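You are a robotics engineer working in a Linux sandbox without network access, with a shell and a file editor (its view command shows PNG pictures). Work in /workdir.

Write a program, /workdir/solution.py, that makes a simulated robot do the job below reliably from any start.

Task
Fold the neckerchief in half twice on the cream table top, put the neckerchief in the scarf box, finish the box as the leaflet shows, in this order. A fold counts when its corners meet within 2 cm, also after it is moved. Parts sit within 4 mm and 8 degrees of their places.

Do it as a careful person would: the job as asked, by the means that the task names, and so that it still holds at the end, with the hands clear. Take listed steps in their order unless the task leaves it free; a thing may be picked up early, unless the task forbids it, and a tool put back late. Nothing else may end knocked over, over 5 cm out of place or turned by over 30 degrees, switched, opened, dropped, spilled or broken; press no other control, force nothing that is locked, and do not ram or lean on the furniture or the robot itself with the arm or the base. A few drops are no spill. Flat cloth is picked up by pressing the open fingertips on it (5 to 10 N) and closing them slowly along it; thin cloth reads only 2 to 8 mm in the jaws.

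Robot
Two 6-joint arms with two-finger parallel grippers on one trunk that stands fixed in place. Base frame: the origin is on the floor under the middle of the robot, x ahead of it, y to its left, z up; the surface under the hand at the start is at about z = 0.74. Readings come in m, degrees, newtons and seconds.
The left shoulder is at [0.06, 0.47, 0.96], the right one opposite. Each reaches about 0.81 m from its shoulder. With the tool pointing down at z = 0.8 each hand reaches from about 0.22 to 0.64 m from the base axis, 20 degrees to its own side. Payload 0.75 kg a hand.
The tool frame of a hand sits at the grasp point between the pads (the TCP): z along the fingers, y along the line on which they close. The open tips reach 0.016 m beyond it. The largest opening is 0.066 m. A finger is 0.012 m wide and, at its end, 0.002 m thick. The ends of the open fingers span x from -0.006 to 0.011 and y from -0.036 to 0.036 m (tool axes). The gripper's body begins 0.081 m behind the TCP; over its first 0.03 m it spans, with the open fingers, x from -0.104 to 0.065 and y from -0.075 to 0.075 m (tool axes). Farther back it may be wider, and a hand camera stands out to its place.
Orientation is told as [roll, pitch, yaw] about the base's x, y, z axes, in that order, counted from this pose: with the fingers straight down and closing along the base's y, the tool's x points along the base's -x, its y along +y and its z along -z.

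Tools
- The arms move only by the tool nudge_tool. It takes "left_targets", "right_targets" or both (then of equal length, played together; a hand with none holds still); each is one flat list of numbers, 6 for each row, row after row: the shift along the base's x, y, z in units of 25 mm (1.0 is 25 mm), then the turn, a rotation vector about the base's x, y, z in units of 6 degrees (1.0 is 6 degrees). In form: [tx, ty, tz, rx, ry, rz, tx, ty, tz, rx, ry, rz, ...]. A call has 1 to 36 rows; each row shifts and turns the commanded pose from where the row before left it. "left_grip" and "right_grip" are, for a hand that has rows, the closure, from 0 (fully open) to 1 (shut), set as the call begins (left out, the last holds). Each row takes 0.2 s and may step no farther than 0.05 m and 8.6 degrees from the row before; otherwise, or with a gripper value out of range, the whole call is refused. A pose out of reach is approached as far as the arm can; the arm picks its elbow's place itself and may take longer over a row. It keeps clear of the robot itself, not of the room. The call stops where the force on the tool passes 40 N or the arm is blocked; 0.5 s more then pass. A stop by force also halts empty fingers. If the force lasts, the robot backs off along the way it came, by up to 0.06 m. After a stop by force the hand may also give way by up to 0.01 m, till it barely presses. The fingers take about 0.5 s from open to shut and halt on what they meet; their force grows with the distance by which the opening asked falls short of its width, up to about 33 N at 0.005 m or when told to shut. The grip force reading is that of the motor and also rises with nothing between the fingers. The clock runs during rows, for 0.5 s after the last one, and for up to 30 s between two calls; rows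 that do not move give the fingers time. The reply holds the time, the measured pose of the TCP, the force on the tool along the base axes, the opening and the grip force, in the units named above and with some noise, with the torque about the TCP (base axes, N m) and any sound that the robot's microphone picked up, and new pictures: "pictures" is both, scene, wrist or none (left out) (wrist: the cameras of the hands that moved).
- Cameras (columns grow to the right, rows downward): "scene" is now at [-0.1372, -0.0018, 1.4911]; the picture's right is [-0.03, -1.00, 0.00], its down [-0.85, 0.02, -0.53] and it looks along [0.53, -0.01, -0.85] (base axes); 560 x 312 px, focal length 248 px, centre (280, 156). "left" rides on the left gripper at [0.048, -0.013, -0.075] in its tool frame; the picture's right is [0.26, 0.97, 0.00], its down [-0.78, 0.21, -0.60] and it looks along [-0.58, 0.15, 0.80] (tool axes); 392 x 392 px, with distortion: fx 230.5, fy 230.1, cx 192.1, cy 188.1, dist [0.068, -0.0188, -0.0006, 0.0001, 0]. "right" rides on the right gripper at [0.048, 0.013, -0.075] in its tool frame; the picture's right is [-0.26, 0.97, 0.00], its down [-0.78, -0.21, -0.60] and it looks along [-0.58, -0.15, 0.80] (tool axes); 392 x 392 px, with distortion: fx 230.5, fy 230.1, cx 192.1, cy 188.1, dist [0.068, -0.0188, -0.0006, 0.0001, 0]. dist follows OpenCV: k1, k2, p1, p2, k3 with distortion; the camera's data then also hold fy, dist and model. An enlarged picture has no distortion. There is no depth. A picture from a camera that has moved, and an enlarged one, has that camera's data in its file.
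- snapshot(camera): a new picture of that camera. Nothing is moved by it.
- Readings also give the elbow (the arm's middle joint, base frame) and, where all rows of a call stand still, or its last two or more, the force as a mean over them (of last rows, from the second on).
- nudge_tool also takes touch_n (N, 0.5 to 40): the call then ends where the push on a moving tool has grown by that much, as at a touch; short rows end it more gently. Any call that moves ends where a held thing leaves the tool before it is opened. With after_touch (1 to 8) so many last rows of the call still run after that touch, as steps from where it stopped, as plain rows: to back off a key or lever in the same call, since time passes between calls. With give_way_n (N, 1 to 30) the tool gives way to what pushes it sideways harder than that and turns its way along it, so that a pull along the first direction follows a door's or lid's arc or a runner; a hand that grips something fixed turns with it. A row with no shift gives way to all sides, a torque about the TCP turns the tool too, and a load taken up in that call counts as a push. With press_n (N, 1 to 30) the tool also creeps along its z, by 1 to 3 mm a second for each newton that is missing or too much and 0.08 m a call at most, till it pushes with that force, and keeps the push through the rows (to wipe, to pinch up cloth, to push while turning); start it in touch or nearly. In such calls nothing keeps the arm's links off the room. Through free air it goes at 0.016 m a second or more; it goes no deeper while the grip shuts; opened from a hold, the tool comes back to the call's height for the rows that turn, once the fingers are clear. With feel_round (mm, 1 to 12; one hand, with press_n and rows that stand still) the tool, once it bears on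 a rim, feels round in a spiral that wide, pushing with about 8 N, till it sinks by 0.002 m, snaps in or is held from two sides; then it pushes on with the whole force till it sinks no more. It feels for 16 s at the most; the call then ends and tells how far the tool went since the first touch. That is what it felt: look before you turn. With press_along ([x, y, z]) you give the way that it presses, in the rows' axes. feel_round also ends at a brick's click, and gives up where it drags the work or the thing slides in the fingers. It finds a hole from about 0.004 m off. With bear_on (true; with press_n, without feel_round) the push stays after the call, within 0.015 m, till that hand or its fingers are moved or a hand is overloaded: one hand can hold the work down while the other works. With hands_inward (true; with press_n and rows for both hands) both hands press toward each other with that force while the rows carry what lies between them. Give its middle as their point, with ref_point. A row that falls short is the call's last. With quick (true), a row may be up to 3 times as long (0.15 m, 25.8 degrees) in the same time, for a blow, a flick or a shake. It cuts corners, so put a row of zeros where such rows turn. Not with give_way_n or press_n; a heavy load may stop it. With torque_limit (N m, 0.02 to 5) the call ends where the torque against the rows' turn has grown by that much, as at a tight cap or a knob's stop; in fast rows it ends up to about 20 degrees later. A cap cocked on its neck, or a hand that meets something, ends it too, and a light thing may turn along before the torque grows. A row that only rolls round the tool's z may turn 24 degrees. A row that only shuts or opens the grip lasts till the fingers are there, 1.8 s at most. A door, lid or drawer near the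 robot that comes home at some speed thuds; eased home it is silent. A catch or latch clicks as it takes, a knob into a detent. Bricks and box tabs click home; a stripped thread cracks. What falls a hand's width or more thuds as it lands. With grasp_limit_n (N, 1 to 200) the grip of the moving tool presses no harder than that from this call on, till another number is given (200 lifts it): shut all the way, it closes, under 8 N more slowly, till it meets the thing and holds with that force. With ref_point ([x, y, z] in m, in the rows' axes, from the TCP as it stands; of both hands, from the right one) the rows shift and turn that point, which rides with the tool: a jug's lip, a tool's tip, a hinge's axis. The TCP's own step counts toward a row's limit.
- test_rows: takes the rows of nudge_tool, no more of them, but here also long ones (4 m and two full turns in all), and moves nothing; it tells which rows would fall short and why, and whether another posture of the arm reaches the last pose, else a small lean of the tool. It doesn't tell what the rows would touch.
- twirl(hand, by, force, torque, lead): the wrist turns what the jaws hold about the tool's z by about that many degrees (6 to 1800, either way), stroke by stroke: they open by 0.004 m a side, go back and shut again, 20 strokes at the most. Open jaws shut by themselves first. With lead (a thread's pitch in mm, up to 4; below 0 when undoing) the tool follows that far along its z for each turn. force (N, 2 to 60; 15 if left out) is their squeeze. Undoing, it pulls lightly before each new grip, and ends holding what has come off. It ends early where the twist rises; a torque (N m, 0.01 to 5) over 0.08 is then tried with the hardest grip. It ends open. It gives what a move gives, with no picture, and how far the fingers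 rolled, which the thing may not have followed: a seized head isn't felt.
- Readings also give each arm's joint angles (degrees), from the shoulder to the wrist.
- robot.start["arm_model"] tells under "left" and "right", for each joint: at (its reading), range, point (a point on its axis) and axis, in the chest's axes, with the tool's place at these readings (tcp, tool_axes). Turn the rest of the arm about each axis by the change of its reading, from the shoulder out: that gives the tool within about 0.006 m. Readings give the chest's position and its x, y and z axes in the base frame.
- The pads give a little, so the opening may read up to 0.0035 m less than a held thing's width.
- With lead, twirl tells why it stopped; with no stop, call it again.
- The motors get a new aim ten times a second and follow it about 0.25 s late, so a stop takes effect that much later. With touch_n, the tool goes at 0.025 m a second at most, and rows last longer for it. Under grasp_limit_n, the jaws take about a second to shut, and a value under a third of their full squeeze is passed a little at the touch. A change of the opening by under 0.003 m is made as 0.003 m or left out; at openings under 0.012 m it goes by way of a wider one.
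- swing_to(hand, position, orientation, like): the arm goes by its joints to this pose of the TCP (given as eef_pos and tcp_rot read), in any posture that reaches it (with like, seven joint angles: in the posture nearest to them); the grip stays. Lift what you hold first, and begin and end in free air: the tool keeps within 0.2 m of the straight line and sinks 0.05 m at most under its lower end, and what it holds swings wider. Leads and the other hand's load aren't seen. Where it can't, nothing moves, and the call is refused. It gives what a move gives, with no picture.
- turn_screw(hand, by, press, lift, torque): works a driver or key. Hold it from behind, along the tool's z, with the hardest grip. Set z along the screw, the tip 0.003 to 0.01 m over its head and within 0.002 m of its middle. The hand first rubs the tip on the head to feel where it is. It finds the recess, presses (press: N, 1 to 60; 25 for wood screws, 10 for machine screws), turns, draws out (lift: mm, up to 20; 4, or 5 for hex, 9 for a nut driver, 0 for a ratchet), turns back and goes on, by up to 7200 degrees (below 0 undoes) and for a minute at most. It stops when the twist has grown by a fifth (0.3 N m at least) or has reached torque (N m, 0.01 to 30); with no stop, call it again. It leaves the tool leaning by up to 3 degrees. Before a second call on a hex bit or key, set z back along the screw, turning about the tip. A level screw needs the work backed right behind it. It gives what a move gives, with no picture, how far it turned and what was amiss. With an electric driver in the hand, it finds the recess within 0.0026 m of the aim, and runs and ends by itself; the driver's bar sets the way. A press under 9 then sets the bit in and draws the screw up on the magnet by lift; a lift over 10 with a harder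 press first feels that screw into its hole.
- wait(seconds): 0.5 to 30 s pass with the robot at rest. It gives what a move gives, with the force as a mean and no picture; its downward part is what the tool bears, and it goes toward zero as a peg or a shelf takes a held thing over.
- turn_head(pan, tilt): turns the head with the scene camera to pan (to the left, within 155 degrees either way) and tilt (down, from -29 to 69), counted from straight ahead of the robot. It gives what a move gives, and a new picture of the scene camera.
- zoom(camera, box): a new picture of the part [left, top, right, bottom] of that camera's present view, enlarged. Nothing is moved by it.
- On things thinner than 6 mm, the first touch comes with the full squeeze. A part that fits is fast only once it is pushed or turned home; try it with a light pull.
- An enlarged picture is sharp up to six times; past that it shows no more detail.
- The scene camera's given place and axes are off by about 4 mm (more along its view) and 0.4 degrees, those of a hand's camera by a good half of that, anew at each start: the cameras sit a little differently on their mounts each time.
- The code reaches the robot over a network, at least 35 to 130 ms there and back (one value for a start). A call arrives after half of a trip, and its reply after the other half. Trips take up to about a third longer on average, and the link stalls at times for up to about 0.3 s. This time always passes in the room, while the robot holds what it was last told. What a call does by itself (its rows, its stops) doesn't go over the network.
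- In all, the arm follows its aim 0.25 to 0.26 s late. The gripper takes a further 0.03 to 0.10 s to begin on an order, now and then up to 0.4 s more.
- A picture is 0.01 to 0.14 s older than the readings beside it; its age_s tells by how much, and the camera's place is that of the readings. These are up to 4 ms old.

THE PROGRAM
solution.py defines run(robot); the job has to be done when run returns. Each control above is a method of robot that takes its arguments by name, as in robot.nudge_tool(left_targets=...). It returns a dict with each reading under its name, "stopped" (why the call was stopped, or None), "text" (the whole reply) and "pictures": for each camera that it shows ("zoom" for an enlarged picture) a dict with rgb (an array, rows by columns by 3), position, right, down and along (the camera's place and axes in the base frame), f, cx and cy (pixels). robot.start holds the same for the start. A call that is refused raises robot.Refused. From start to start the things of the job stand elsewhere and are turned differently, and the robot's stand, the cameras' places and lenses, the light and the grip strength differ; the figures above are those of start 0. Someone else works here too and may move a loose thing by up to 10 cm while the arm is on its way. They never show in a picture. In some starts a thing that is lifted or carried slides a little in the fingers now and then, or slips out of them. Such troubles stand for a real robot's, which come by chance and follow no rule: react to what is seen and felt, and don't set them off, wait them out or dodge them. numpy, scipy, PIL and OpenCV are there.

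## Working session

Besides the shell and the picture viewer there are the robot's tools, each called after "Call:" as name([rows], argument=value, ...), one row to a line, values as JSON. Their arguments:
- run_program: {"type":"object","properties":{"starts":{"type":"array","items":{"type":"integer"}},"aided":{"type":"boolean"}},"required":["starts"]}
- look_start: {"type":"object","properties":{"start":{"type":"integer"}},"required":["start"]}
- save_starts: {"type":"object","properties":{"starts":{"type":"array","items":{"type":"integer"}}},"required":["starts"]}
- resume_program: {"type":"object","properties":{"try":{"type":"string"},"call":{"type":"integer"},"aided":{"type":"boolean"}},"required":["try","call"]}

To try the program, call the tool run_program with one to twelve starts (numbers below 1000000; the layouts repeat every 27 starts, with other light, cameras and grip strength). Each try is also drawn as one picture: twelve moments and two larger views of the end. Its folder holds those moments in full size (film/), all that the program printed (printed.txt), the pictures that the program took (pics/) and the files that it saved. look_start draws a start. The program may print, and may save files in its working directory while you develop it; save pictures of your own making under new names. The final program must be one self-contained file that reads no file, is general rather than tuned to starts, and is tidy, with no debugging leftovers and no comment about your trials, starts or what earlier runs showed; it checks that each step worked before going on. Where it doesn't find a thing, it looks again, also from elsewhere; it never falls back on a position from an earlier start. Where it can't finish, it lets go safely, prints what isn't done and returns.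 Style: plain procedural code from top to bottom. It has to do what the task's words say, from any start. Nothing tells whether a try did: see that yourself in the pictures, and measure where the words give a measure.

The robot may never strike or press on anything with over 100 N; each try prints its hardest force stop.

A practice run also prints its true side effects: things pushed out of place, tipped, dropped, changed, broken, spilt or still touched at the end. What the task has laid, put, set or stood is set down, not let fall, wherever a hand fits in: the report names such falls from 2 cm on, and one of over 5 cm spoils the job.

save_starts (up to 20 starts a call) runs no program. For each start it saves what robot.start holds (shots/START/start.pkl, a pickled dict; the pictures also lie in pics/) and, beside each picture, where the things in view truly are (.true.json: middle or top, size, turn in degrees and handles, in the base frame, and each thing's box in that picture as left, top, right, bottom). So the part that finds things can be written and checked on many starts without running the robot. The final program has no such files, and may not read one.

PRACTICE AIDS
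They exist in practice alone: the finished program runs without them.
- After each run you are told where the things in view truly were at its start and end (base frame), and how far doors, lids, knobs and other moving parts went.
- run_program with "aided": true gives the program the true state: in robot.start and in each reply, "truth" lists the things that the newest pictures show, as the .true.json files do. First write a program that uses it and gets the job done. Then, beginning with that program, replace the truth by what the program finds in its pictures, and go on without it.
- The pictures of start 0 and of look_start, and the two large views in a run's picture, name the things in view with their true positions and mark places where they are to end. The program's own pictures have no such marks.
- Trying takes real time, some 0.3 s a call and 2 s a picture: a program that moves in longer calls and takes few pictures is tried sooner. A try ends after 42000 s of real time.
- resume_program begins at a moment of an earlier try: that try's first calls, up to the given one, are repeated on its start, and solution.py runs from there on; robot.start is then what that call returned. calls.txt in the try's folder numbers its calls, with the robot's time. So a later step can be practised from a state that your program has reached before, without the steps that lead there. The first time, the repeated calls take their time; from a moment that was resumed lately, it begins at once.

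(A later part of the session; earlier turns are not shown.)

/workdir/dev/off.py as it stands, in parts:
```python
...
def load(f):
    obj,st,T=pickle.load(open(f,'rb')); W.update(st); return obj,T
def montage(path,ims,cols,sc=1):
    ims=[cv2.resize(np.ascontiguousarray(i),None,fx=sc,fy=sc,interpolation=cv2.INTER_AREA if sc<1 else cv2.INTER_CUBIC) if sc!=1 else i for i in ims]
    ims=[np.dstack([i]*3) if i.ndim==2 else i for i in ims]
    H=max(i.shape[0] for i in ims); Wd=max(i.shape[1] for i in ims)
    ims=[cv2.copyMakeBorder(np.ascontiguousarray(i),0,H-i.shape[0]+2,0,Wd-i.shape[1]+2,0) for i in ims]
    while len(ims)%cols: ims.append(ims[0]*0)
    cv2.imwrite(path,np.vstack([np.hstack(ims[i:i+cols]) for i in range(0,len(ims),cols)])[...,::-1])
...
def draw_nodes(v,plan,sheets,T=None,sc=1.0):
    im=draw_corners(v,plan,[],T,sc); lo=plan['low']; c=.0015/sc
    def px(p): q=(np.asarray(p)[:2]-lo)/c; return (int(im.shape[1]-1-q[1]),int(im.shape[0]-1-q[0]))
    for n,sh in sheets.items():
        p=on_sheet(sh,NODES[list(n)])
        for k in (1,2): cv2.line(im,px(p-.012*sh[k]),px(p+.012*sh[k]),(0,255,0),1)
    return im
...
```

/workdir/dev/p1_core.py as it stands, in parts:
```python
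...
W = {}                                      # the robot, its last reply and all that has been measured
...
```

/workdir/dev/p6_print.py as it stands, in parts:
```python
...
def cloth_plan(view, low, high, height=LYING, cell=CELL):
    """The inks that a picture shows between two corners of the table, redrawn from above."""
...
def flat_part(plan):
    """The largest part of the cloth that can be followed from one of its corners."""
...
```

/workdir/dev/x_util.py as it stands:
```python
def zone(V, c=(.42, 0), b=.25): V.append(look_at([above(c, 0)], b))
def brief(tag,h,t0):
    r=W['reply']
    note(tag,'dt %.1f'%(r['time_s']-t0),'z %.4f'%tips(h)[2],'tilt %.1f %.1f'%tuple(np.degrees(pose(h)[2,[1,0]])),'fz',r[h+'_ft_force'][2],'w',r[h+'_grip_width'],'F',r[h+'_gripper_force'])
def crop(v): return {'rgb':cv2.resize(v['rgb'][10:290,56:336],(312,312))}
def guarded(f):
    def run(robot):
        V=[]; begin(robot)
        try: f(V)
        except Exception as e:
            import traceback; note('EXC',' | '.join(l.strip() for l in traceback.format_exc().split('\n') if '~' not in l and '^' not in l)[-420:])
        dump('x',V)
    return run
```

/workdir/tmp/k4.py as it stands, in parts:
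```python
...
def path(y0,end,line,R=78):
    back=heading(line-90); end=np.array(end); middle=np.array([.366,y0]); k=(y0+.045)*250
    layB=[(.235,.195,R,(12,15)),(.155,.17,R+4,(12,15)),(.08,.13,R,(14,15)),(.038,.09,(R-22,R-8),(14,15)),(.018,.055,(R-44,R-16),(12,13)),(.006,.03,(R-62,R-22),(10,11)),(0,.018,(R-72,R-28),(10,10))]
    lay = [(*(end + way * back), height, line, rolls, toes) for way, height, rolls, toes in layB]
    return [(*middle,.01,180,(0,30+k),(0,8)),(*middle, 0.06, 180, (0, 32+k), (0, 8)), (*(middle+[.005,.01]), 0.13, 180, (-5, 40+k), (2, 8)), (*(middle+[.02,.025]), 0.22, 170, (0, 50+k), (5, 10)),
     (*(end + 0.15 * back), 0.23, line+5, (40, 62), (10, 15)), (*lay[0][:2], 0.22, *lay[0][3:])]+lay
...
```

```bash
cd /workdir; cat dev/p3_see.py; cat > tmp/v2.py <<'E'
import sys; sys.path.insert(0,'/workdir/dev')
from off import *
ims=[]
for r in '045_start0 045_start16 046_start4 046_start5 046_start9 046_start19'.split():
    V,T=load(sorted(glob.glob(f'/workdir/runs/{r}/*_x.pkl'))[-1]); v=V[-1]; y=W.get('cloth middle',0)
    plan=cloth_plan(v,np.array([.2,y-.3]),np.array([.72,y+.3])); sh=flat_part(plan); ims.append(draw_nodes(v,plan,sh,T)); print(r,len(sh))
montage('/workdir/tmp/a.png',ims,3,1)
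E
python3 tmp/v2.py
```

```text
# ---------------------------------------------------------------- finding the gifts

# In the leaflet's order: the body's size, its redness and blueness, the hues (directions in the plane of these
# two) that it shows in light and shade, and its pocket's place across the box.
GIFTS = {
    "scent bottle": ((0.0385, 0.0205, 0.024), (0.36, 0.19), (-5, 48), 0.0905),
    "cedar block": ((0.0265, 0.0265, 0.031), (0.44, -0.27), (-52, -15), 0.0428),
    "ring case": ((0.0295, 0.0295, 0.030), (-0.50, -0.14), (160, 245), -0.0010),
    "guest soap": ((0.036, 0.026, 0.028), (0.15, 0.50), (45, 95), -0.0490),
    "lip balm": ((0.023, 0.023, 0.029), (0.17, -1.10), (-92, -66), -0.0945),
}
ROUNDING = 0.002                            # radius of the gifts' edges
COMPASS = np.array([heading(angle) for angle in range(0, 360, 10)])


def gift_mask(view, name):
    """The pixels that have the gift's colour."""
    if "colour" not in view:
        view["colour"] = colour(view, blur=0.6)
    red, blue, _ = view["colour"]
    _, own, (first, last), _ = GIFTS[name]
    share = np.hypot(red, blue) / np.linalg.norm(own)
    mask = ((np.degrees(np.arctan2(blue, red)) - first) % 360 < last - first) & (share > 0.4) & (share < 1.8)
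    if name == "scent bottle":              # red cloth next to white looks pink
        mask &= cv2.dilate((red > 0.72).astype(np.uint8), np.ones((5, 5))) == 0
    return cv2.morphologyEx(mask.astype(np.uint8), cv2.MORPH_OPEN, cv2.getStructuringElement(cv2.MORPH_CROSS, (3, 3)))


def pixel_size(view, point):
    return dist(view["T"][:3, 3], point) / view["f"][0]


def gift_patches(view, name):
    """Patches of the gift's colour and of about its size, likeliest first: (score, xy, pixels)."""
    size, own = GIFTS[name][:2]
    mask = gift_mask(view, name)
    band = (0.014 if name == "guest soap" else 0.005) / pixel_size(view, on_level(view, view["centre"], 0.02))
    count, labels = cv2.connectedComponents(cv2.dilate(mask, np.ones((int(np.clip(band, 3, 45)),) * 2)))
    patches = []
    for label in range(1, count):
        rows, columns = np.nonzero((labels == label) & (mask > 0))
        if len(rows) < 12:
            continue
        pixels = np.c_[columns, rows] + 0.5
        xy = on_level(view, pixels.mean(0), size[2] / 2)[:2]
        whole = project(view, apply(flat_frame([*xy, 20]), block(*size[:2], 0, size[2])))
        areas = [cv2.contourArea(cv2.convexHull(p.astype(np.float32))) for p in (pixels, whole)]
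        off = dist([np.median(part[rows, columns]) for part in view["colour"][:2]], own)
        if 0.2 < areas[0] / areas[1] < 1.5 and len(rows) > 0.4 * areas[0] and off < 0.25:
            patches.append((abs(np.log(areas[0] / areas[1] / 0.85)) + 5 * off, xy, pixels))
    return sorted(patches, key=lambda patch: patch[0])


def spread_of(view, points, rounding=0.0):
    """How far the picture of these points reaches in each direction, in pixels."""
    return (project(view, points) @ COMPASS.T).max(0) + rounding / pixel_size(view, points.mean(0))


def gift_misses(view, size, T, pixels):
    """By how much a gift's outline in the picture passes that of its model at the frame T."""
    core = block(size[0] - 2 * ROUNDING, size[1] - 2 * ROUNDING, ROUNDING, size[2] - ROUNDING)
    seen = (pixels @ COMPASS.T).max(0) + 0.5
    return (seen - spread_of(view, apply(T, core), ROUNDING)) * pixel_size(view, T[:3, 3])


def lenient(misses):
    """Misses in millimetres, weighted so that a hidden part of an outline counts for little."""
    mm = misses * 1000
    return np.where(mm > 0, np.sqrt(2 * (np.hypot(1, mm) - 1)), -0.7 * np.sqrt(np.log1p((mm / 0.7) ** 2)))


def fit_gift(view, size, xy, pixels, height=0.0):
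    """The place (x, y, yaw of the long side) that explains a patch best, and how badly it does."""
    fits = [least_squares(lambda p: lenient(gift_misses(view, size, flat_frame(p, height), pixels)), [*xy, yaw],
                          x_scale=[1e-3, 1e-3, 3.0], max_nfev=20)
            for yaw in range(0, 90 if size[0] == size[1] else 180, 30)]
    best = min(fits, key=lambda fit: fit.cost)
    return best.x, float(np.sqrt(np.mean(best.fun ** 2)))


def table_middle():
    """The y of the middle of the free part of the table, between the box and the lid."""
    return W["middle"]


def survey():
    """With the hands out of the way: notes where the box, the lid, the cloth and the gifts are."""
    park(*HANDS)
    look()
    for name in ("lid", "box"):
        place = find_carton(name, W["overview"])
        if place is not None and dist(place[:2], W[name][:2]) > 0.012 and (name == "lid" or dist(W["lid"][:2], W["box"][:2]) > 0.25):
            place = locate_carton(name)[0]
            W[name] = W[name] if place is None else place
    y = table_middle()
    found, cloth = {}, []
    for side in (1, -1):
        view = look_at([above((x, y + side * across), 0.0) for x in (0.22, 0.8) for across in (-0.03, 0.68)])
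        for name in GIFTS:
            for score, xy, _ in gift_patches(view, name):
                if 0.17 < xy[0] < 0.85 and abs(xy[1] - y) < 0.72:
                    on_lid = dist(xy, W["lid"][:2]) < 0.2 and clearance([above(xy, 0.0)], carton_blocks("lid")) < 0.01
                    found.setdefault(name, []).append((score + 2 * on_lid + 8 * max(xy[0] - 0.78, 0), tuple(xy)))
        rgb, seen = plan_of(view, (0.2, y - 0.7), (0.8, y + 0.7), 0.01, 0.005)
        cloth.append(seen & cloth_red(view, rgb))
    W["gifts"] = {name: np.array(min(places)[1]) for name, places in found.items() if min(places)[0] < 2.9}
    cover = cv2.resize((cloth[0] | cloth[1]).astype(np.float32), None, fx=0.25, fy=0.25, interpolation=cv2.INTER_AREA)
    W["cloth"] = np.argwhere(cover > 0.2) * 0.02 + [0.208, y - 0.692]


def cloth_red(view, rgb=None):
    red, blue, _ = colour(view, rgb, 0.6)
    return (red > 0.58) & (blue > -0.08)


def gift_in(view, name, near, within, height=0.0):
    """The place of the gift as this picture shows it within some distance of `near`, or None."""
    fits = [fit_gift(view, GIFTS[name][0], xy, pixels, height) for _, xy, pixels in gift_patches(view, name)[:3]
            if dist(xy, near[:2]) < within + height]
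    place, miss = min(fits, key=lambda fit: fit[1], default=(None, 9))
    note("gift_in", name, view["camera"], place, "%.2f" % miss)
    return place if miss < 1.3 else None
045_start0 33
045_start16 24
046_start4 27
046_start5 17
046_start9 32
046_start19 49
```

View /workdir/tmp/a.png

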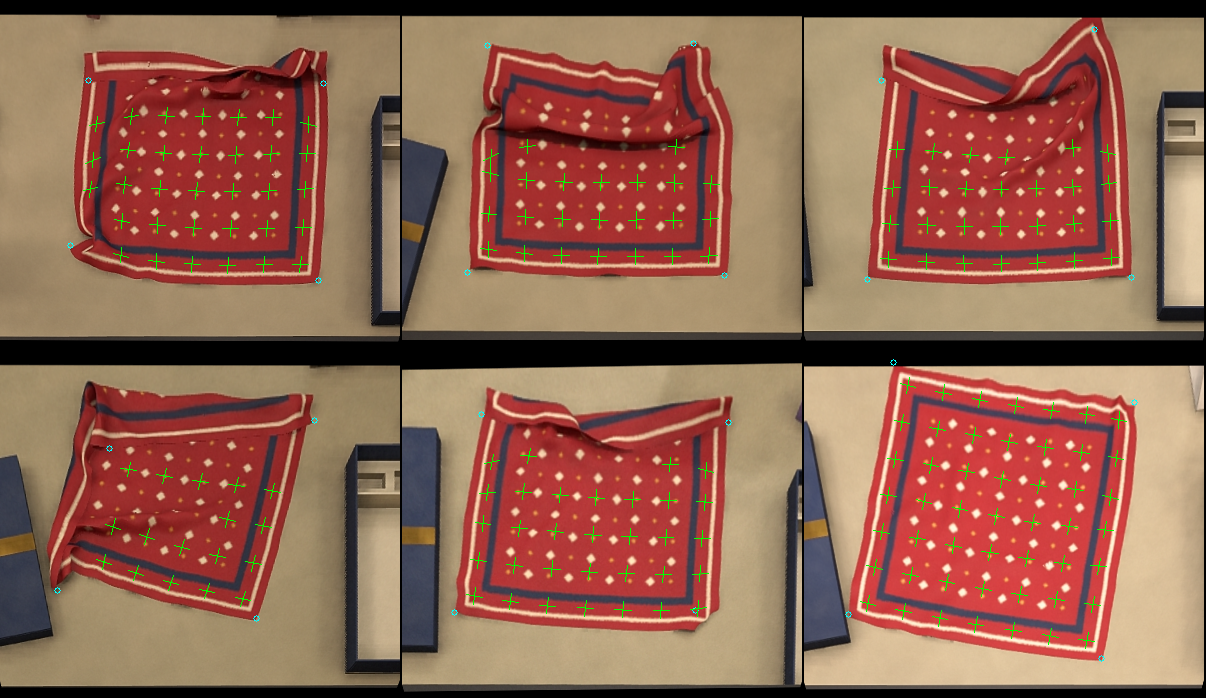

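```bash
cd /workdir; cat dev/p5_lid.py; cat dev/m_g.py; sed -n 1,40p dev/p2_calib.py
```

```text
# ---------------------------------------------------------------- the lid

RIBBON, KNOT = 0.025, 0.027                 # widths; the knot's is along the lid's long side
LID_HOME = BOX_HIGH + 0.002 - LID_HIGH      # height of the lid's rim when it sits on the box


def lid_marks(eye):
    """Points on the edges of the lid's navy fields that show well from `eye`, and points just inside these."""
    length, width, _ = SHAPES["lid"][0]
    marks = [(x, RIBBON / 2, 0, 1) for x in np.arange(0.03, length - 0.01, 0.008)]
    marks += [(RIBBON / 2, y, 1, 0) for y in np.arange(0.08, width - 0.005, 0.006)]
    marks += [(x, width, 0, -1) for x in np.arange(0.025, length - 0.01, 0.012)]
    marks += [(length, y, -1, 0) for y in np.arange(0.025, width - 0.01, 0.012)]
    marks = np.vstack([np.array(marks) * [a, b, a, b] for a in (1, -1) for b in (1, -1)])
    outer = (abs(marks[:, :2]) == [length, width]).any(1)
    marks = marks[~outer | (((eye[:2] - marks[:, :2]) * marks[:, 2:]).sum(1) > 0)]
    top = np.full(len(marks), LID_HIGH)
    return np.c_[marks[:, :2], top], np.c_[marks[:, :2] + 0.001 * marks[:, 2:], top]


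def fit_lid(view, T, spread, reaches_px):
    """The lid's frame, from a guess T and the spread of its errors (turns, shifts); None if it isn't there."""
    red, blue, _ = colour(view)
    rgb = view["rgb"] / W[view["camera"]]["tint"]
    points, inner = lid_marks(apply(np.linalg.inv(T), view["T"][:3, 3]))
    x = np.zeros(6)
    for reach in reaches_px:
        pixels = project(view, apply(nudged(T, x), points))
        normal = project(view, apply(nudged(T, x), inner)) - pixels
        along = project(view, apply(nudged(T, x), points + np.cross(inner - points, UP))) - pixels
        along /= np.linalg.norm(along, axis=1, keepdims=True)
        normal -= along * (normal * along).sum(1, keepdims=True)
        normal /= np.linalg.norm(normal, axis=1, keepdims=True)
        steps = np.arange(-reach - 3, reach + 3.01, 0.5)
        lines = pixels[:, None] + normal[:, None] * steps[:, None]
        blueness, warmth, inside = sample(blue - red, lines), sample(rgb[..., 0] - 0.5 * rgb[..., 2], lines), in_picture(view, lines)
        fits = (blueness[:, 12:] > 0.35) & (blueness[:, :-12] < 0.15) & (warmth[:, :-12] > 0.15) & inside[:, 12:] & inside[:, :-12]
        fall = (warmth[:, 5:-7] - warmth[:, 7:-5]) * fits
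        found = np.flatnonzero(fall.max(1) > 0.02)
        if len(found) < 25:
            return None
        best = fall[found] * (fall[found] > 0.6 * fall[found].max(1, keepdims=True))
        best *= abs(np.arange(fall.shape[1]) - fall[found].argmax(1)[:, None]) < 5
        seen = pixels[found] + normal[found] * (best @ steps[6:-6] / best.sum(1))[:, None]

        def misses(x):
            return ((project(view, apply(nudged(T, x), points[found])) - seen) * normal[found]).sum(1)
        x = least_squares(lambda x: np.r_[misses(x), x / spread], x, loss="soft_l1", f_scale=reach / 6, x_scale=spread).x
    note("fit_lid", view["camera"], len(found), "%.2f" % np.median(abs(misses(x))), np.degrees(x[:3]), x[3:] * 1000)
    return nudged(T, x) if np.median(abs(misses(x))) < 0.7 else None


def over_box(xy):
    return clearance([above(xy, 0.0)], carton_blocks("box")) < 0.11


def locate_lid():
    """The lid's frame wherever it lies, on the table or on the box; None if it isn't seen."""
    place = find_carton("lid", look())
    if place is None:
        return None
    view = look_at(carton_corners("lid", place), 0.05)
    if not over_box(place):
        return fit_lid(view, flat_frame(place), [1e-4, 1e-4, 0.1, 0.01, 0.01, 1e-4], (15, 8, 4, 3))
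    middle = on_level(view, project(view, above(place, LID_HIGH)), LID_HIGH + LID_HOME)
    return fit_lid(view, flat_frame([*middle[:2], place[2]], LID_HOME), [0.1, 0.1, 0.1, 0.02, 0.02, 0.015], (20, 10, 5, 3))


def lid_in_hand(hand, held, spread=(0.05, 0.005, 0.03, 0.004, 0.004, 0.001)):
    """The lid's frame in the tool's, as the hand's camera shows it; None if it isn't where it should be."""
    view = hand_view(hand)
    dump("lid", (view, pose(hand) @ held))
    T = fit_lid(view, pose(hand) @ held, spread, (20, 10, 5, 3))
    return None if T is None else np.linalg.inv(pose(hand)) @ T


def knot_grips(hand, lid):
    """The tool's poses on the knot that the arm can take, best first."""
    poses = []
    for yaw in (90, -90):
        for lean in (0, 10, -10, 20, -20, 30, -30):
            T = lid @ tool_pose([0, 0, LID_HIGH + 0.005 + 0.00015 * abs(lean)], yaw, lean)
            if reaches(hand, T) and reaches(hand, shifted(T, UP * 0.07)):
                poses.append((abs(lean) / 10 + abs(solve_arm(hand, T)[5]), T))
                break
    return [T for _, T in sorted(poses, key=lambda choice: choice[0])]


def take_lid(hand, lid, T):
    """Grips the lid by its knot. Gives the lid's frame in the tool's, or None."""
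    grip = np.linalg.inv(lid) @ T
    over_all(hand, shifted(T, UP * 0.06), grips={hand: 0.05}, rest=2, pictures="wrist")
    seen = lid_in_hand(hand, np.linalg.inv(pose(hand)) @ lid, (0.003, 0.003, 0.02, 0.004, 0.004, 0.002))
    if seen is None or gap(pose(hand) @ seen, lid)[0] > 0.01:
        return None
    T = pose(hand) @ seen @ grip
    glide({hand: [shifted(T, UP * 0.025)]}, step=0.015, rest=1)
    settle({hand: shifted(T, UP * 0.025)})
    glide({hand: [T]}, step=0.008, rest=1)
    settle({hand: T}, 0.0015)
    still([hand], 5, {hand: 0}, grasp_limit_n=30)
    note("knot", opening(hand), W["reply"][hand + "_gripper_force"])
    if not holds(hand, KNOT):
        still([hand], 3, {hand: 0.05})
        back_off(hand, 0.06)
        return None
    return np.linalg.inv(grip)


def carry_lid(hand, held, frames, step=0.02):
    """Takes the lid through these frames. Gives its frame in the tool's, seen anew, or None if it is gone."""
    glide({hand: [T @ np.linalg.inv(held) for T in frames]}, step=step, rest=2, pictures="wrist")
    if not holds(hand, KNOT):
        return None
    seen = lid_in_hand(hand, held)
    return held if seen is None else seen


def lid_to_middle(hand, held):
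    """Lays the lid, lengthwise like the box, on the middle of the table, where both hands reach it."""
    lid = pose(hand) @ held
    start = np.r_[lid[:2, 3], bearing(lid[:, 0])]
    goal = np.array([0.355, max(0.0, W["box"][1] + 0.29), 0.0])
    yaw = outward(hand, start) + wrap(bearing(np.cross(pose(hand)[:3, 1], UP)) - outward(hand, start))
    goal[2] = start[2] + (wrap(-start[2], 180) if hand == "right" else -90 - yaw if yaw < 45 else 90 - yaw)
    if hand == "right":
        frames = [flat_frame(place, max(lid[2, 3] - W["table"], BOX_HIGH) + 0.018) for place in (start, goal)]
    else:                                   # it turns where it is clear of the robot
        first, last = np.r_[0.41, start[1:]], np.array([0.41, (start[1] + goal[1]) / 2, goal[2]])
        frames = [flat_frame(place, 0.025) for place in (start, first, (first + last) / 2, last, goal)]
    held = carry_lid(hand, held, frames)
    if held is not None:
        set_down(hand, held, goal)


def put_lid_on(held):
    hand = "right"
    lid = pose(hand) @ held
    start = np.r_[lid[:2, 3], bearing(lid[:, 0])]
    goal = np.r_[W["box"][:2], start[2] + wrap(W["box"][2] - start[2], 180)]
    held = carry_lid(hand, held, [flat_frame(start, BOX_HIGH + 0.022), flat_frame(goal, BOX_HIGH + 0.018)])
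    if held is None:
        return
    if push_home(hand, held, goal, BOX_HIGH, LID_HOME):
        still([hand], 3, {hand: 0.045})
        back_off(hand, 0.06)
    else:
        lid_to_middle(hand, held)


def close_box():
    for attempt in range(10):
        survey()
        lid = locate_lid()
        if lid is None:
            continue
        place = lid[:2, 3]
        note("lid", lid[:3, 3], np.degrees(lid[2, :2]))
        if over_box(place) and abs(lid[2, 3] - W["table"] - LID_HOME) < 0.007 and lid[2, 2] > np.cos(np.radians(1.6)):
            return
        hand = "right" if dist(place, shoulder("right")[:2]) < 0.62 and knot_grips("right", lid) else "left"
        if not knot_grips(hand, lid):
            raise Trouble("the lid cannot be reached")
        box = locate_carton("box")[0] if hand == "right" and not over_box(place) else None
        held = take_lid(hand, lid, knot_grips(hand, lid)[0])
        if held is not None and box is not None:
            W["box"] = box
            put_lid_on(held)
        elif held is not None:
            lid_to_middle(hand, held)
    raise Trouble("the lid is not on the box")
def run(robot):
    V=[]
    try:
        if begin(robot): calibrate(); mark('cal')
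        W['middle']=W['box'][1]+.385; W['cloth high']=.05
        clear_the_table(); mark('clear'); note(W['gifts'])
        for name in GIFTS:
            pack_gift(name)
        park(*HANDS); V.append(look_at([above(W['box'][:2]+[.12,.12],.03),above(W['box'][:2]+[.12,-.12],.03)],.02))
    except Exception as e:
        import traceback; note('EXC',traceback.format_exc()[-600:])
    dump('x',V)


# ---------------------------------------------------------------- box and lid, and calibration on them

def block(length, width, low, high):
    return np.array([[x * length / 2, y * width / 2, z] for z in (low, high)
                     for x, y in ((1, 1), (-1, 1), (-1, -1), (1, -1))])


BOX_HIGH, LID_HIGH = 0.040, 0.022
SHAPES = {"box": block(0.308, 0.248, 0.0, BOX_HIGH), "lid": block(0.318, 0.258, 0.0, LID_HIGH)}


def find_carton(name, view):
    """The rough place (x, y, yaw of the long side) of the box or the lid, or None."""
    half, cell, low = SHAPES[name][0, :2], 0.005, np.array([0.0, -1.0])
    rgb, seen = plan_of(view, low, (0.95, 1.0), SHAPES[name][-1, 2], cell)
    dark = navy(view, rgb) if name == "lid" else np.clip(-colour(view, rgb, 0.5)[2] - 0.2, 0, 1)
    dark = np.where(seen, dark, 0.3).astype(np.float32)
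    grid = np.stack(np.mgrid[-48:49, -48:49], -1) * cell
    best = (0.45, None)
    for yaw in range(-90, 90, 3):
        out = (abs(grid @ np.array([heading(yaw), heading(yaw + 90)]).T) - half).max(-1)
        around = (out > 0.012) & (out < 0.025) if name == "lid" else (out > 0.02) & (out < 0.03)
        parts = ([(out < -0.003, 1.0), (around, -1.0)] if name == "lid" else
                 [((out > -0.008) & (out < 0.002), 1.0), (out < -0.03, -1.0), (around, -0.3)])
        pattern = sum(weight * part / part.sum() for part, weight in parts).astype(np.float32)
        score = cv2.filter2D(dark, -1, pattern)
        at = np.unravel_index(score.argmax(), score.shape)
        if score[at] > best[0]:
            best = score[at], np.r_[low + np.array(at) * cell, yaw]
    return best[1]


def outline_edges(view, corners, reach, T=None):
    """Points where the picture steps from navy to light, sought within `reach` pixels of a block's outline.

    Each row: the edge's two corners, the share of the way between them, the pixel and the outward normal.
    """
    T = view["T"] if T is None else T
```

```bash
cd /workdir && ls dev && wc -l dev/p*.py dev/x_util.py && cat dev/p1_core.py
```

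```text
arm.py
base0.py
build.py
ed.py
m_cal.py
m_g.py
m_look.py
m_x.py
m_y.py
mock.py
off.py
p1_core.py
p2_calib.py
p3_see.py
p4_gifts.py
p5_lid.py
p6_print.py
p7_cloth.py
p7b_fold.py
p8_dev.py
vis.py
x_util.py
  437 dev/p1_core.py
  217 dev/p2_calib.py
  124 dev/p3_see.py
  331 dev/p4_gifts.py
  173 dev/p5_lid.py
  193 dev/p6_print.py
  246 dev/p7_cloth.py
  213 dev/p7b_fold.py
   70 dev/p8_dev.py
   13 dev/x_util.py
 2017 total
"""Folds the neckerchief twice, packs it and five small gifts into the scarf box, and puts the lid on.

All lengths are in metres in the base frame and all angles in degrees, joint angles (radians) apart.
"""
import cv2
import numpy as np
from scipy.ndimage import map_coordinates
from scipy.optimize import least_squares
from scipy.spatial import ConvexHull
from scipy.spatial.transform import Rotation

HANDS = ("left", "right")
SIDE = {"left": 1, "right": -1}
OTHER = {"left": "right", "right": "left"}
JOINTS = [0, 1, 3, 4, 5, 6]                 # the third of the seven readings is no joint
UP = np.array([0.0, 0.0, 1.0])
FINGERS_DOWN = np.diag([-1.0, 1.0, -1.0])
TIP = 0.016                                 # fingertips beyond the TCP
JAWS = 0.066                                # widest opening

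W = {}                                      # the robot, its last reply and all that has been measured


class Trouble(Exception):
    """A step that cannot be finished."""


# ---------------------------------------------------------------- geometry

def unit(v):
    v = np.asarray(v, float)
    return v / max(np.linalg.norm(v), 1e-12)


def dist(a, b):
    return float(np.linalg.norm(np.asarray(a, float) - np.asarray(b, float)))


def wrap(angle, period=360.0):
    return (angle + period / 2) % period - period / 2


def heading(angle):
    return np.array([np.cos(np.radians(angle)), np.sin(np.radians(angle))])


def bearing(v):
    return float(np.degrees(np.arctan2(v[1], v[0])))


def turn(rotvec):
    return cv2.Rodrigues(np.asarray(rotvec, float))[0]


def turn_of(matrix):
    return Rotation.from_matrix(matrix).as_rotvec()


def frame(position, rotation=None):
    T = np.eye(4)
    T[:3, 3] = position
    if rotation is not None:
        T[:3, :3] = rotation
    return T


def apply(T, points):
    return np.asarray(points, float) @ T[:3, :3].T + T[:3, 3]


def shifted(T, by):
    return frame(T[:3, 3] + by, T[:3, :3])


def above(xy, height):
    """The point that lies `height` over the table at xy."""
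    return np.array([xy[0], xy[1], W["table"] + height])


def flat_frame(place, height=0.0):
    """The frame of a thing that lies level at place = (x, y, yaw)."""
    return frame(above(place, height), turn(UP * np.radians(place[2])))


def tool_pose(point, yaw, lean=0.0, toward=None, depth=TIP):
    """The TCP pose that has the point `depth` along the fingers at `point`.

    The jaws close across the direction `yaw`; the fingers lean by `lean` toward the direction `toward`.
    """
    axis = np.append(heading((yaw if toward is None else toward) - 90), 0)
    R = turn(axis * np.radians(lean)) @ turn(UP * np.radians(yaw)) @ FINGERS_DOWN
    return frame(np.asarray(point, float) - depth * R[:, 2], R)


def between(A, B, t):
    R = turn(t * turn_of(B[:3, :3] @ A[:3, :3].T)) @ A[:3, :3]
    return frame(A[:3, 3] * (1 - t) + B[:3, 3] * t, R)


def gap(A, B):
    """The distance and the angle between two poses."""
    return dist(A[:3, 3], B[:3, 3]), float(np.degrees(np.linalg.norm(turn_of(B[:3, :3] @ A[:3, :3].T))))


# ---------------------------------------------------------------- the arms

def load_arms(start):
    chest = np.array(start["chest position"])
    for hand in HANDS:
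        model = start["arm_model"][hand]
        W[hand] = {
            "at": np.radians(model["at"])[JOINTS],
            "range": np.radians(model["range"])[JOINTS],
            "axes": np.array([unit(model["axis"][j]) for j in JOINTS]),
            "points": np.array(model["point"])[JOINTS] + chest,
            "tool": frame(model["tcp"] + chest, Rotation.from_matrix(np.array(model["tool_axes"]).T).as_matrix()),
            "offsets": np.zeros(6),         # true joint angles minus their readings
            "base": np.eye(4),              # true place of the whole arm, from its given one
            "mount": np.eye(4),             # true place of the hand's camera, from its given one
        }


def chain(hand, q):
    """The tool pose at the joint angles q, with each joint's axis and a point on it."""
    arm, T, axes, points = W[hand], np.eye(4), [], []
    for axis, point, angle in zip(arm["axes"], arm["points"], q - arm["at"]):
        axes.append(T[:3, :3] @ axis)
        points.append(apply(T, point))
        R = turn(axis * angle)
        T = T @ frame(point - R @ point, R)
    return T @ arm["tool"], np.array(axes), np.array(points)


def shoulder(hand):
    return W[hand]["points"][1]


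def outward(hand, point):
    """The direction from the hand's shoulder to a point."""
    return bearing(np.asarray(point)[:2] - shoulder(hand)[:2])


def solve_arm(hand, goal, seed=None, margin=3.0):
    """True joint angles, elbow up, that give the pose; None if the arm cannot take it."""
    goal = np.linalg.inv(W[hand]["base"]) @ goal
    if seed is None:
        waist = np.radians(outward(hand, goal[:3, 3] - 0.2 * goal[:3, 2])) * W[hand]["axes"][0][2]
        q = np.array([waist, 0.3, 1.4, 0.0, 1.2, 0.0])
        T, axes, _ = chain(hand, q)
        x = turn(np.cross(goal[:3, 2], T[:3, 2])) @ goal[:3, 0]
        q[5] = np.arctan2(np.cross(T[:3, 0], x) @ axes[5], T[:3, 0] @ x)
    else:
        q = np.array(seed)
    for _ in range(40):
        T, axes, points = chain(hand, q)
        error = np.r_[goal[:3, 3] - T[:3, 3], 0.2 * turn_of(goal[:3, :3] @ T[:3, :3].T)]
        if np.linalg.norm(error) < 2e-5:
            break
        J = np.vstack([np.cross(axes, T[:3, 3] - points).T, 0.2 * axes.T])
        step = np.linalg.solve(J.T @ J + 1e-5 * np.eye(6), J.T @ error)
        q += step * min(1.0, 0.3 / np.abs(step).max())
    else:
        return None
    if seed is None:
        q[5] = wrap(q[5], 2 * np.pi)
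    low, high = W[hand]["range"].T
    room = np.radians(margin)
    if (q < low + room).any() or (q > high - room).any():
        return None
    if q[2] < np.radians(20) + room or q[2] > np.radians(155):
        return None                         # stretched or folded up
    if margin >= 0 and (q[4] < np.radians(12) or abs(q[3]) > np.radians(100)):
        return None                         # close to a wrist flip
    return q


def reaches(hand, *poses, margin=3.0):
    """Whether the arm can pass through these poses, one after the other."""
    q = None
    for T in poses:
        q = solve_arm(hand, T, q, margin)
        if q is None:
            return False
    return True


def read_joints(hand, reply=None):
    return np.radians((reply or W["reply"])[hand + "_joint angles"])[JOINTS]


def read_pose(hand, reply=None):
    reply = reply or W["reply"]
    R = Rotation.from_euler("xyz", reply[hand + "_tcp_rot"], degrees=True).as_matrix()
    return frame(reply[hand + "_eef_pos"], R @ FINGERS_DOWN)


def correction(hand, q, errors):
    """What takes a pose as read at the joint readings q to the true one."""
    return errors["base"] @ chain(hand, q + errors["offsets"])[0] @ np.linalg.inv(chain(hand, q)[0])


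def pose(hand):
    """The true pose of the TCP."""
    return correction(hand, read_joints(hand), W[hand]) @ read_pose(hand)


def tips(hand):
    return apply(pose(hand), [0, 0, TIP])


def opening(hand):
    return W["reply"][hand + "_grip_width"]


# ---------------------------------------------------------------- moving

def nudge(rows, grips=None, **options):
    """One call of nudge_tool. rows: for each hand (n, 6) steps in metres and radians; grips: openings."""
    scale = np.array([1 / 0.025] * 3 + [np.degrees(1) / 6] * 3)
    for hand, steps in rows.items():
        options[hand + "_targets"] = (np.asarray(steps, float) * scale).ravel().tolist()
    for hand, width in (grips or {}).items():
        options[hand + "_grip"] = float(np.clip(1 - width / JAWS, 0, 1))
    W["reply"] = W["robot"].nudge_tool(**options)
    return W["reply"]


def still(hands, count=1, grips=None, **options):
    return nudge({hand: np.zeros((count, 6)) for hand in hands}, grips, **options)


def play(postures, rest=0, grips=None, **options):
    """Takes the arms through true joint angles, one set a row, and then rests for some rows."""
    rows = {}
    for hand, path in postures.items():
        poses = [chain(hand, q - W[hand]["offsets"])[0] for q in path]
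        poses.insert(0, chain(hand, read_joints(hand))[0])
        poses[0][:3, 3] = read_pose(hand)[:3, 3]
        rows[hand] = [np.r_[B[:3, 3] - A[:3, 3], turn_of(B[:3, :3] @ A[:3, :3].T)] for A, B in zip(poses, poses[1:])]
        rows[hand] += [np.zeros(6)] * rest
    count = len(next(iter(rows.values())))
    calls = -(-count // 36)
    for k, part in enumerate(np.array_split(np.arange(count), calls)):
        chosen = {key: value for key, value in options.items() if key != "pictures" or k == calls - 1}
        reply = nudge({hand: [steps[i] for i in part] for hand, steps in rows.items()}, grips, **chosen)
        if reply["stopped"]:
            break
    return reply


def posture(hand):
    return read_joints(hand) + W[hand]["offsets"]


def glide(paths, step=0.03, **options):
    """Moves each hand along straight lines through its list of poses; the hands keep time."""
    now = {hand: pose(hand) for hand in paths}
    postures = {hand: [posture(hand)] for hand in paths}
    for goals in zip(*paths.values()):
        gaps = [gap(now[hand], goal) for hand, goal in zip(paths, goals)]
        count = int(np.ceil(max(max(d / step, a / (18.0 if options.get("quick") else 7.0), 0.01) for d, a in gaps)))
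        for hand, goal in zip(paths, goals):
            for i in range(1, count + 1):
                q = solve_arm(hand, between(now[hand], goal, i / count), postures[hand][-1], margin=-3.0)
                if q is None:
                    raise Trouble(f"the {hand} arm cannot follow its path")
                postures[hand].append(q)
            now[hand] = goal
    return play({hand: path[1:] for hand, path in postures.items()}, **options)


def swing(goals, step=0.04, **options):
    """Moves the hands by their joints to these poses, never lower on the way than at the lower end."""
    ends = {}
    for hand, goal in goals.items():
        ends[hand] = solve_arm(hand, goal, margin=0.0)
        if ends[hand] is None:
            raise Trouble(f"the {hand} arm cannot reach {np.round(goal[:3, 3], 2)}")
    t = np.linspace(0, 1, 25)[:, None]
    count = 1
    for hand, end in ends.items():
        poses = [chain(hand, q)[0] for q in posture(hand) * (1 - t) + end * t]
        pace = max(max(d / step, a / 7.5) for d, a in map(gap, poses, poses[1:]))
        count = max(count, int(np.ceil(pace * 24)))
    postures = {}
    for hand, end in ends.items():
        t = np.linspace(0, 1, count + 1)[1:, None]
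        floor = min(pose(hand)[2, 3], goals[hand][2, 3])
        postures[hand] = []
        for q in posture(hand) * (1 - t) + end * t:
            T = W[hand]["base"] @ chain(hand, q)[0]
            raised = solve_arm(hand, shifted(T, UP * (floor - T[2, 3])), q, -3.0) if T[2, 3] < floor else None
            postures[hand].append(q if raised is None else raised)
    return play(postures, **options)


def settle(goals, within=0.002, tries=3, **options):
    """Corrects what sag and friction have left between the hands and their goals."""
    for _ in range(tries):
        off = [hand for hand in goals if gap(pose(hand), goals[hand])[0] > within]
        if not off:
            break
        glide({hand: [goals[hand]] for hand in off}, step=0.01, rest=1, **options)


def rest_pose(hand):
    return tool_pose(shoulder(hand) + [0.24, 0.2 * SIDE[hand], 0.06], 0)


def park(*hands, **options):
    """Takes the hands up and out to the sides, where they hide nothing from the head camera."""
    hands = [hand for hand in hands if gap(pose(hand), rest_pose(hand))[0] > 0.03]
    low = {hand: [shifted(pose(hand), UP * (W["table"] + 0.13 - tips(hand)[2]))]
           for hand in hands if tips(hand)[2] < W["table"] + 0.11}
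    low = {hand: path for hand, path in low.items() if reaches(hand, pose(hand), *path, margin=-3.0)}
    if low:
        glide(low)
    if hands:
        swing({hand: rest_pose(hand) for hand in hands}, **options)


# ---------------------------------------------------------------- the cameras

def given_frame(picture):
    axes = np.stack([picture["right"], picture["down"], picture["along"]], 1)
    return frame(picture["position"], Rotation.from_matrix(axes).as_matrix())


def view_of(picture, camera):
    """A picture together with the true place of its camera."""
    view = {"rgb": picture["rgb"], "camera": camera, "given": given_frame(picture), "dist": picture.get("dist"),
            "f": np.array([picture["f"], picture.get("fy", picture["f"])]),
            "centre": np.array([picture["cx"], picture["cy"]])}
    if camera != "scene":
        view["q"] = read_joints(camera)
        view["tool"] = pose(camera)
        view["opening"] = opening(camera)
    view["T"] = camera_frame(view, W[camera])
    return view


def camera_frame(view, errors):
    T = view["given"] @ errors["mount"]
    return T if view["camera"] == "scene" else correction(view["camera"], view["q"], errors) @ T


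def distort(view, xy):
    if view["dist"] is None:
        return xy
    k1, k2, p1, p2, k3 = view["dist"]
    x, y = xy[..., 0], xy[..., 1]
    r = np.minimum(x * x + y * y, 2.5)
    gain = 1 + k1 * r + k2 * r ** 2 + k3 * r ** 3
    return np.stack([x * gain + 2 * p1 * x * y + p2 * (r + 2 * x * x),
                     y * gain + p1 * (r + 2 * y * y) + 2 * p2 * x * y], -1)


def project(view, points, T=None):
    """Pixel coordinates of points; the middle of the first pixel is (0.5, 0.5)."""
    T = view["T"] if T is None else T
    local = (np.asarray(points, float) - T[:3, 3]) @ T[:3, :3]
    return distort(view, local[..., :2] / np.maximum(local[..., 2:], 1e-3)) * view["f"] + view["centre"]


def rays(view, pixels):
    seen = (np.asarray(pixels, float) - view["centre"]) / view["f"]
    xy = seen.copy()
    for _ in range(6):
        xy += seen - distort(view, xy)
    return np.concatenate([xy, np.ones_like(xy[..., :1])], -1) @ view["T"][:3, :3].T


def on_level(view, pixels, height):
    """Where the rays through these pixels pass at `height` over the table."""
    way, eye = rays(view, pixels), view["T"][:3, 3]
    return eye + way * ((W["table"] + height - eye[2]) / np.minimum(way[..., 2:], -1e-3))


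def sample(image, pixels):
    return map_coordinates(image, [pixels[..., 1] - 0.5, pixels[..., 0] - 0.5], order=1, mode="nearest")


def in_picture(view, pixels, border=1):
    rows, columns = view["rgb"].shape[:2]
    return ((pixels > border) & (pixels < np.array([columns, rows]) - border)).all(-1)


def look():
    W["overview"] = view_of(W["robot"].snapshot(camera="scene")["pictures"]["scene"], "scene")
    return W["overview"]


def look_at(points, border=0.02):
    """An enlarged picture from the head camera that shows these points and a border round them."""
    wide = W["overview"]
    points = np.atleast_2d(points)
    pixels = project(wide, np.vstack([points + d for d in np.vstack([np.eye(3), -np.eye(3)]) * border]))
    size = np.array(wide["rgb"].shape[1::-1])
    half = size / 2 * np.clip((np.ptp(pixels, axis=0) / size).max(), 1 / 6, 0.9)
    middle = np.clip((pixels.min(0) + pixels.max(0)) / 2, half, size - half)
    box = np.round(np.r_[middle - half, middle + half]).astype(int).tolist()
    return view_of(W["robot"].zoom(camera="scene", box=box)["pictures"]["zoom"], "scene")


def hand_view(hand):
    """The picture that came with the last reply, or a new one."""
    pictures = W["reply"]["pictures"]
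    return view_of((pictures if hand in pictures else W["robot"].snapshot(camera=hand)["pictures"])[hand], hand)


def plan_of(view, low, high, height, cell):
    """The picture redrawn from above at `height` over the table: rows go with x, columns with y."""
    x, y = np.meshgrid(np.arange(low[0], high[0], cell), np.arange(low[1], high[1], cell), indexing="ij")
    pixels = project(view, np.stack([x, y, np.full_like(x, W["table"] + height)], -1))
    where = (pixels - 0.5).astype(np.float32)
    return cv2.remap(view["rgb"], where[..., 0], where[..., 1], cv2.INTER_LINEAR), in_picture(view, pixels)


def learn_tint(view):
    """Notes the colour of the cream table top in this camera: colours are told relative to it."""
    rgb, seen = plan_of(view, (0.25, -0.6), (0.7, 0.6), 0.0, 0.005)
    colours = rgb[seen].astype(float)
    light = colours[:, 1] > 0.7 * np.percentile(colours[:, 1], 90)
    W[view["camera"]]["tint"] = np.median(colours[light], 0)


def colour(view, rgb=None, blur=0.8):
    """Redness, blueness and lightness (logarithms; the table top has zero of each)."""
    rgb = cv2.GaussianBlur((view["rgb"] if rgb is None else rgb).astype(np.float32), (0, 0), blur)
    tint = W[view["camera"]]["tint"]
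    r, g, b = np.moveaxis(np.log(rgb / tint + 0.04), -1, 0) - np.log(1.04)
    return r - g, b - g, np.maximum(np.maximum(r, g), b)


def navy(view, rgb=None):
    red, blue, light = colour(view, rgb)
    return (blue - red > 0.4) & (red < 0.05) & (blue > 0.25) & (light < -0.1)
```

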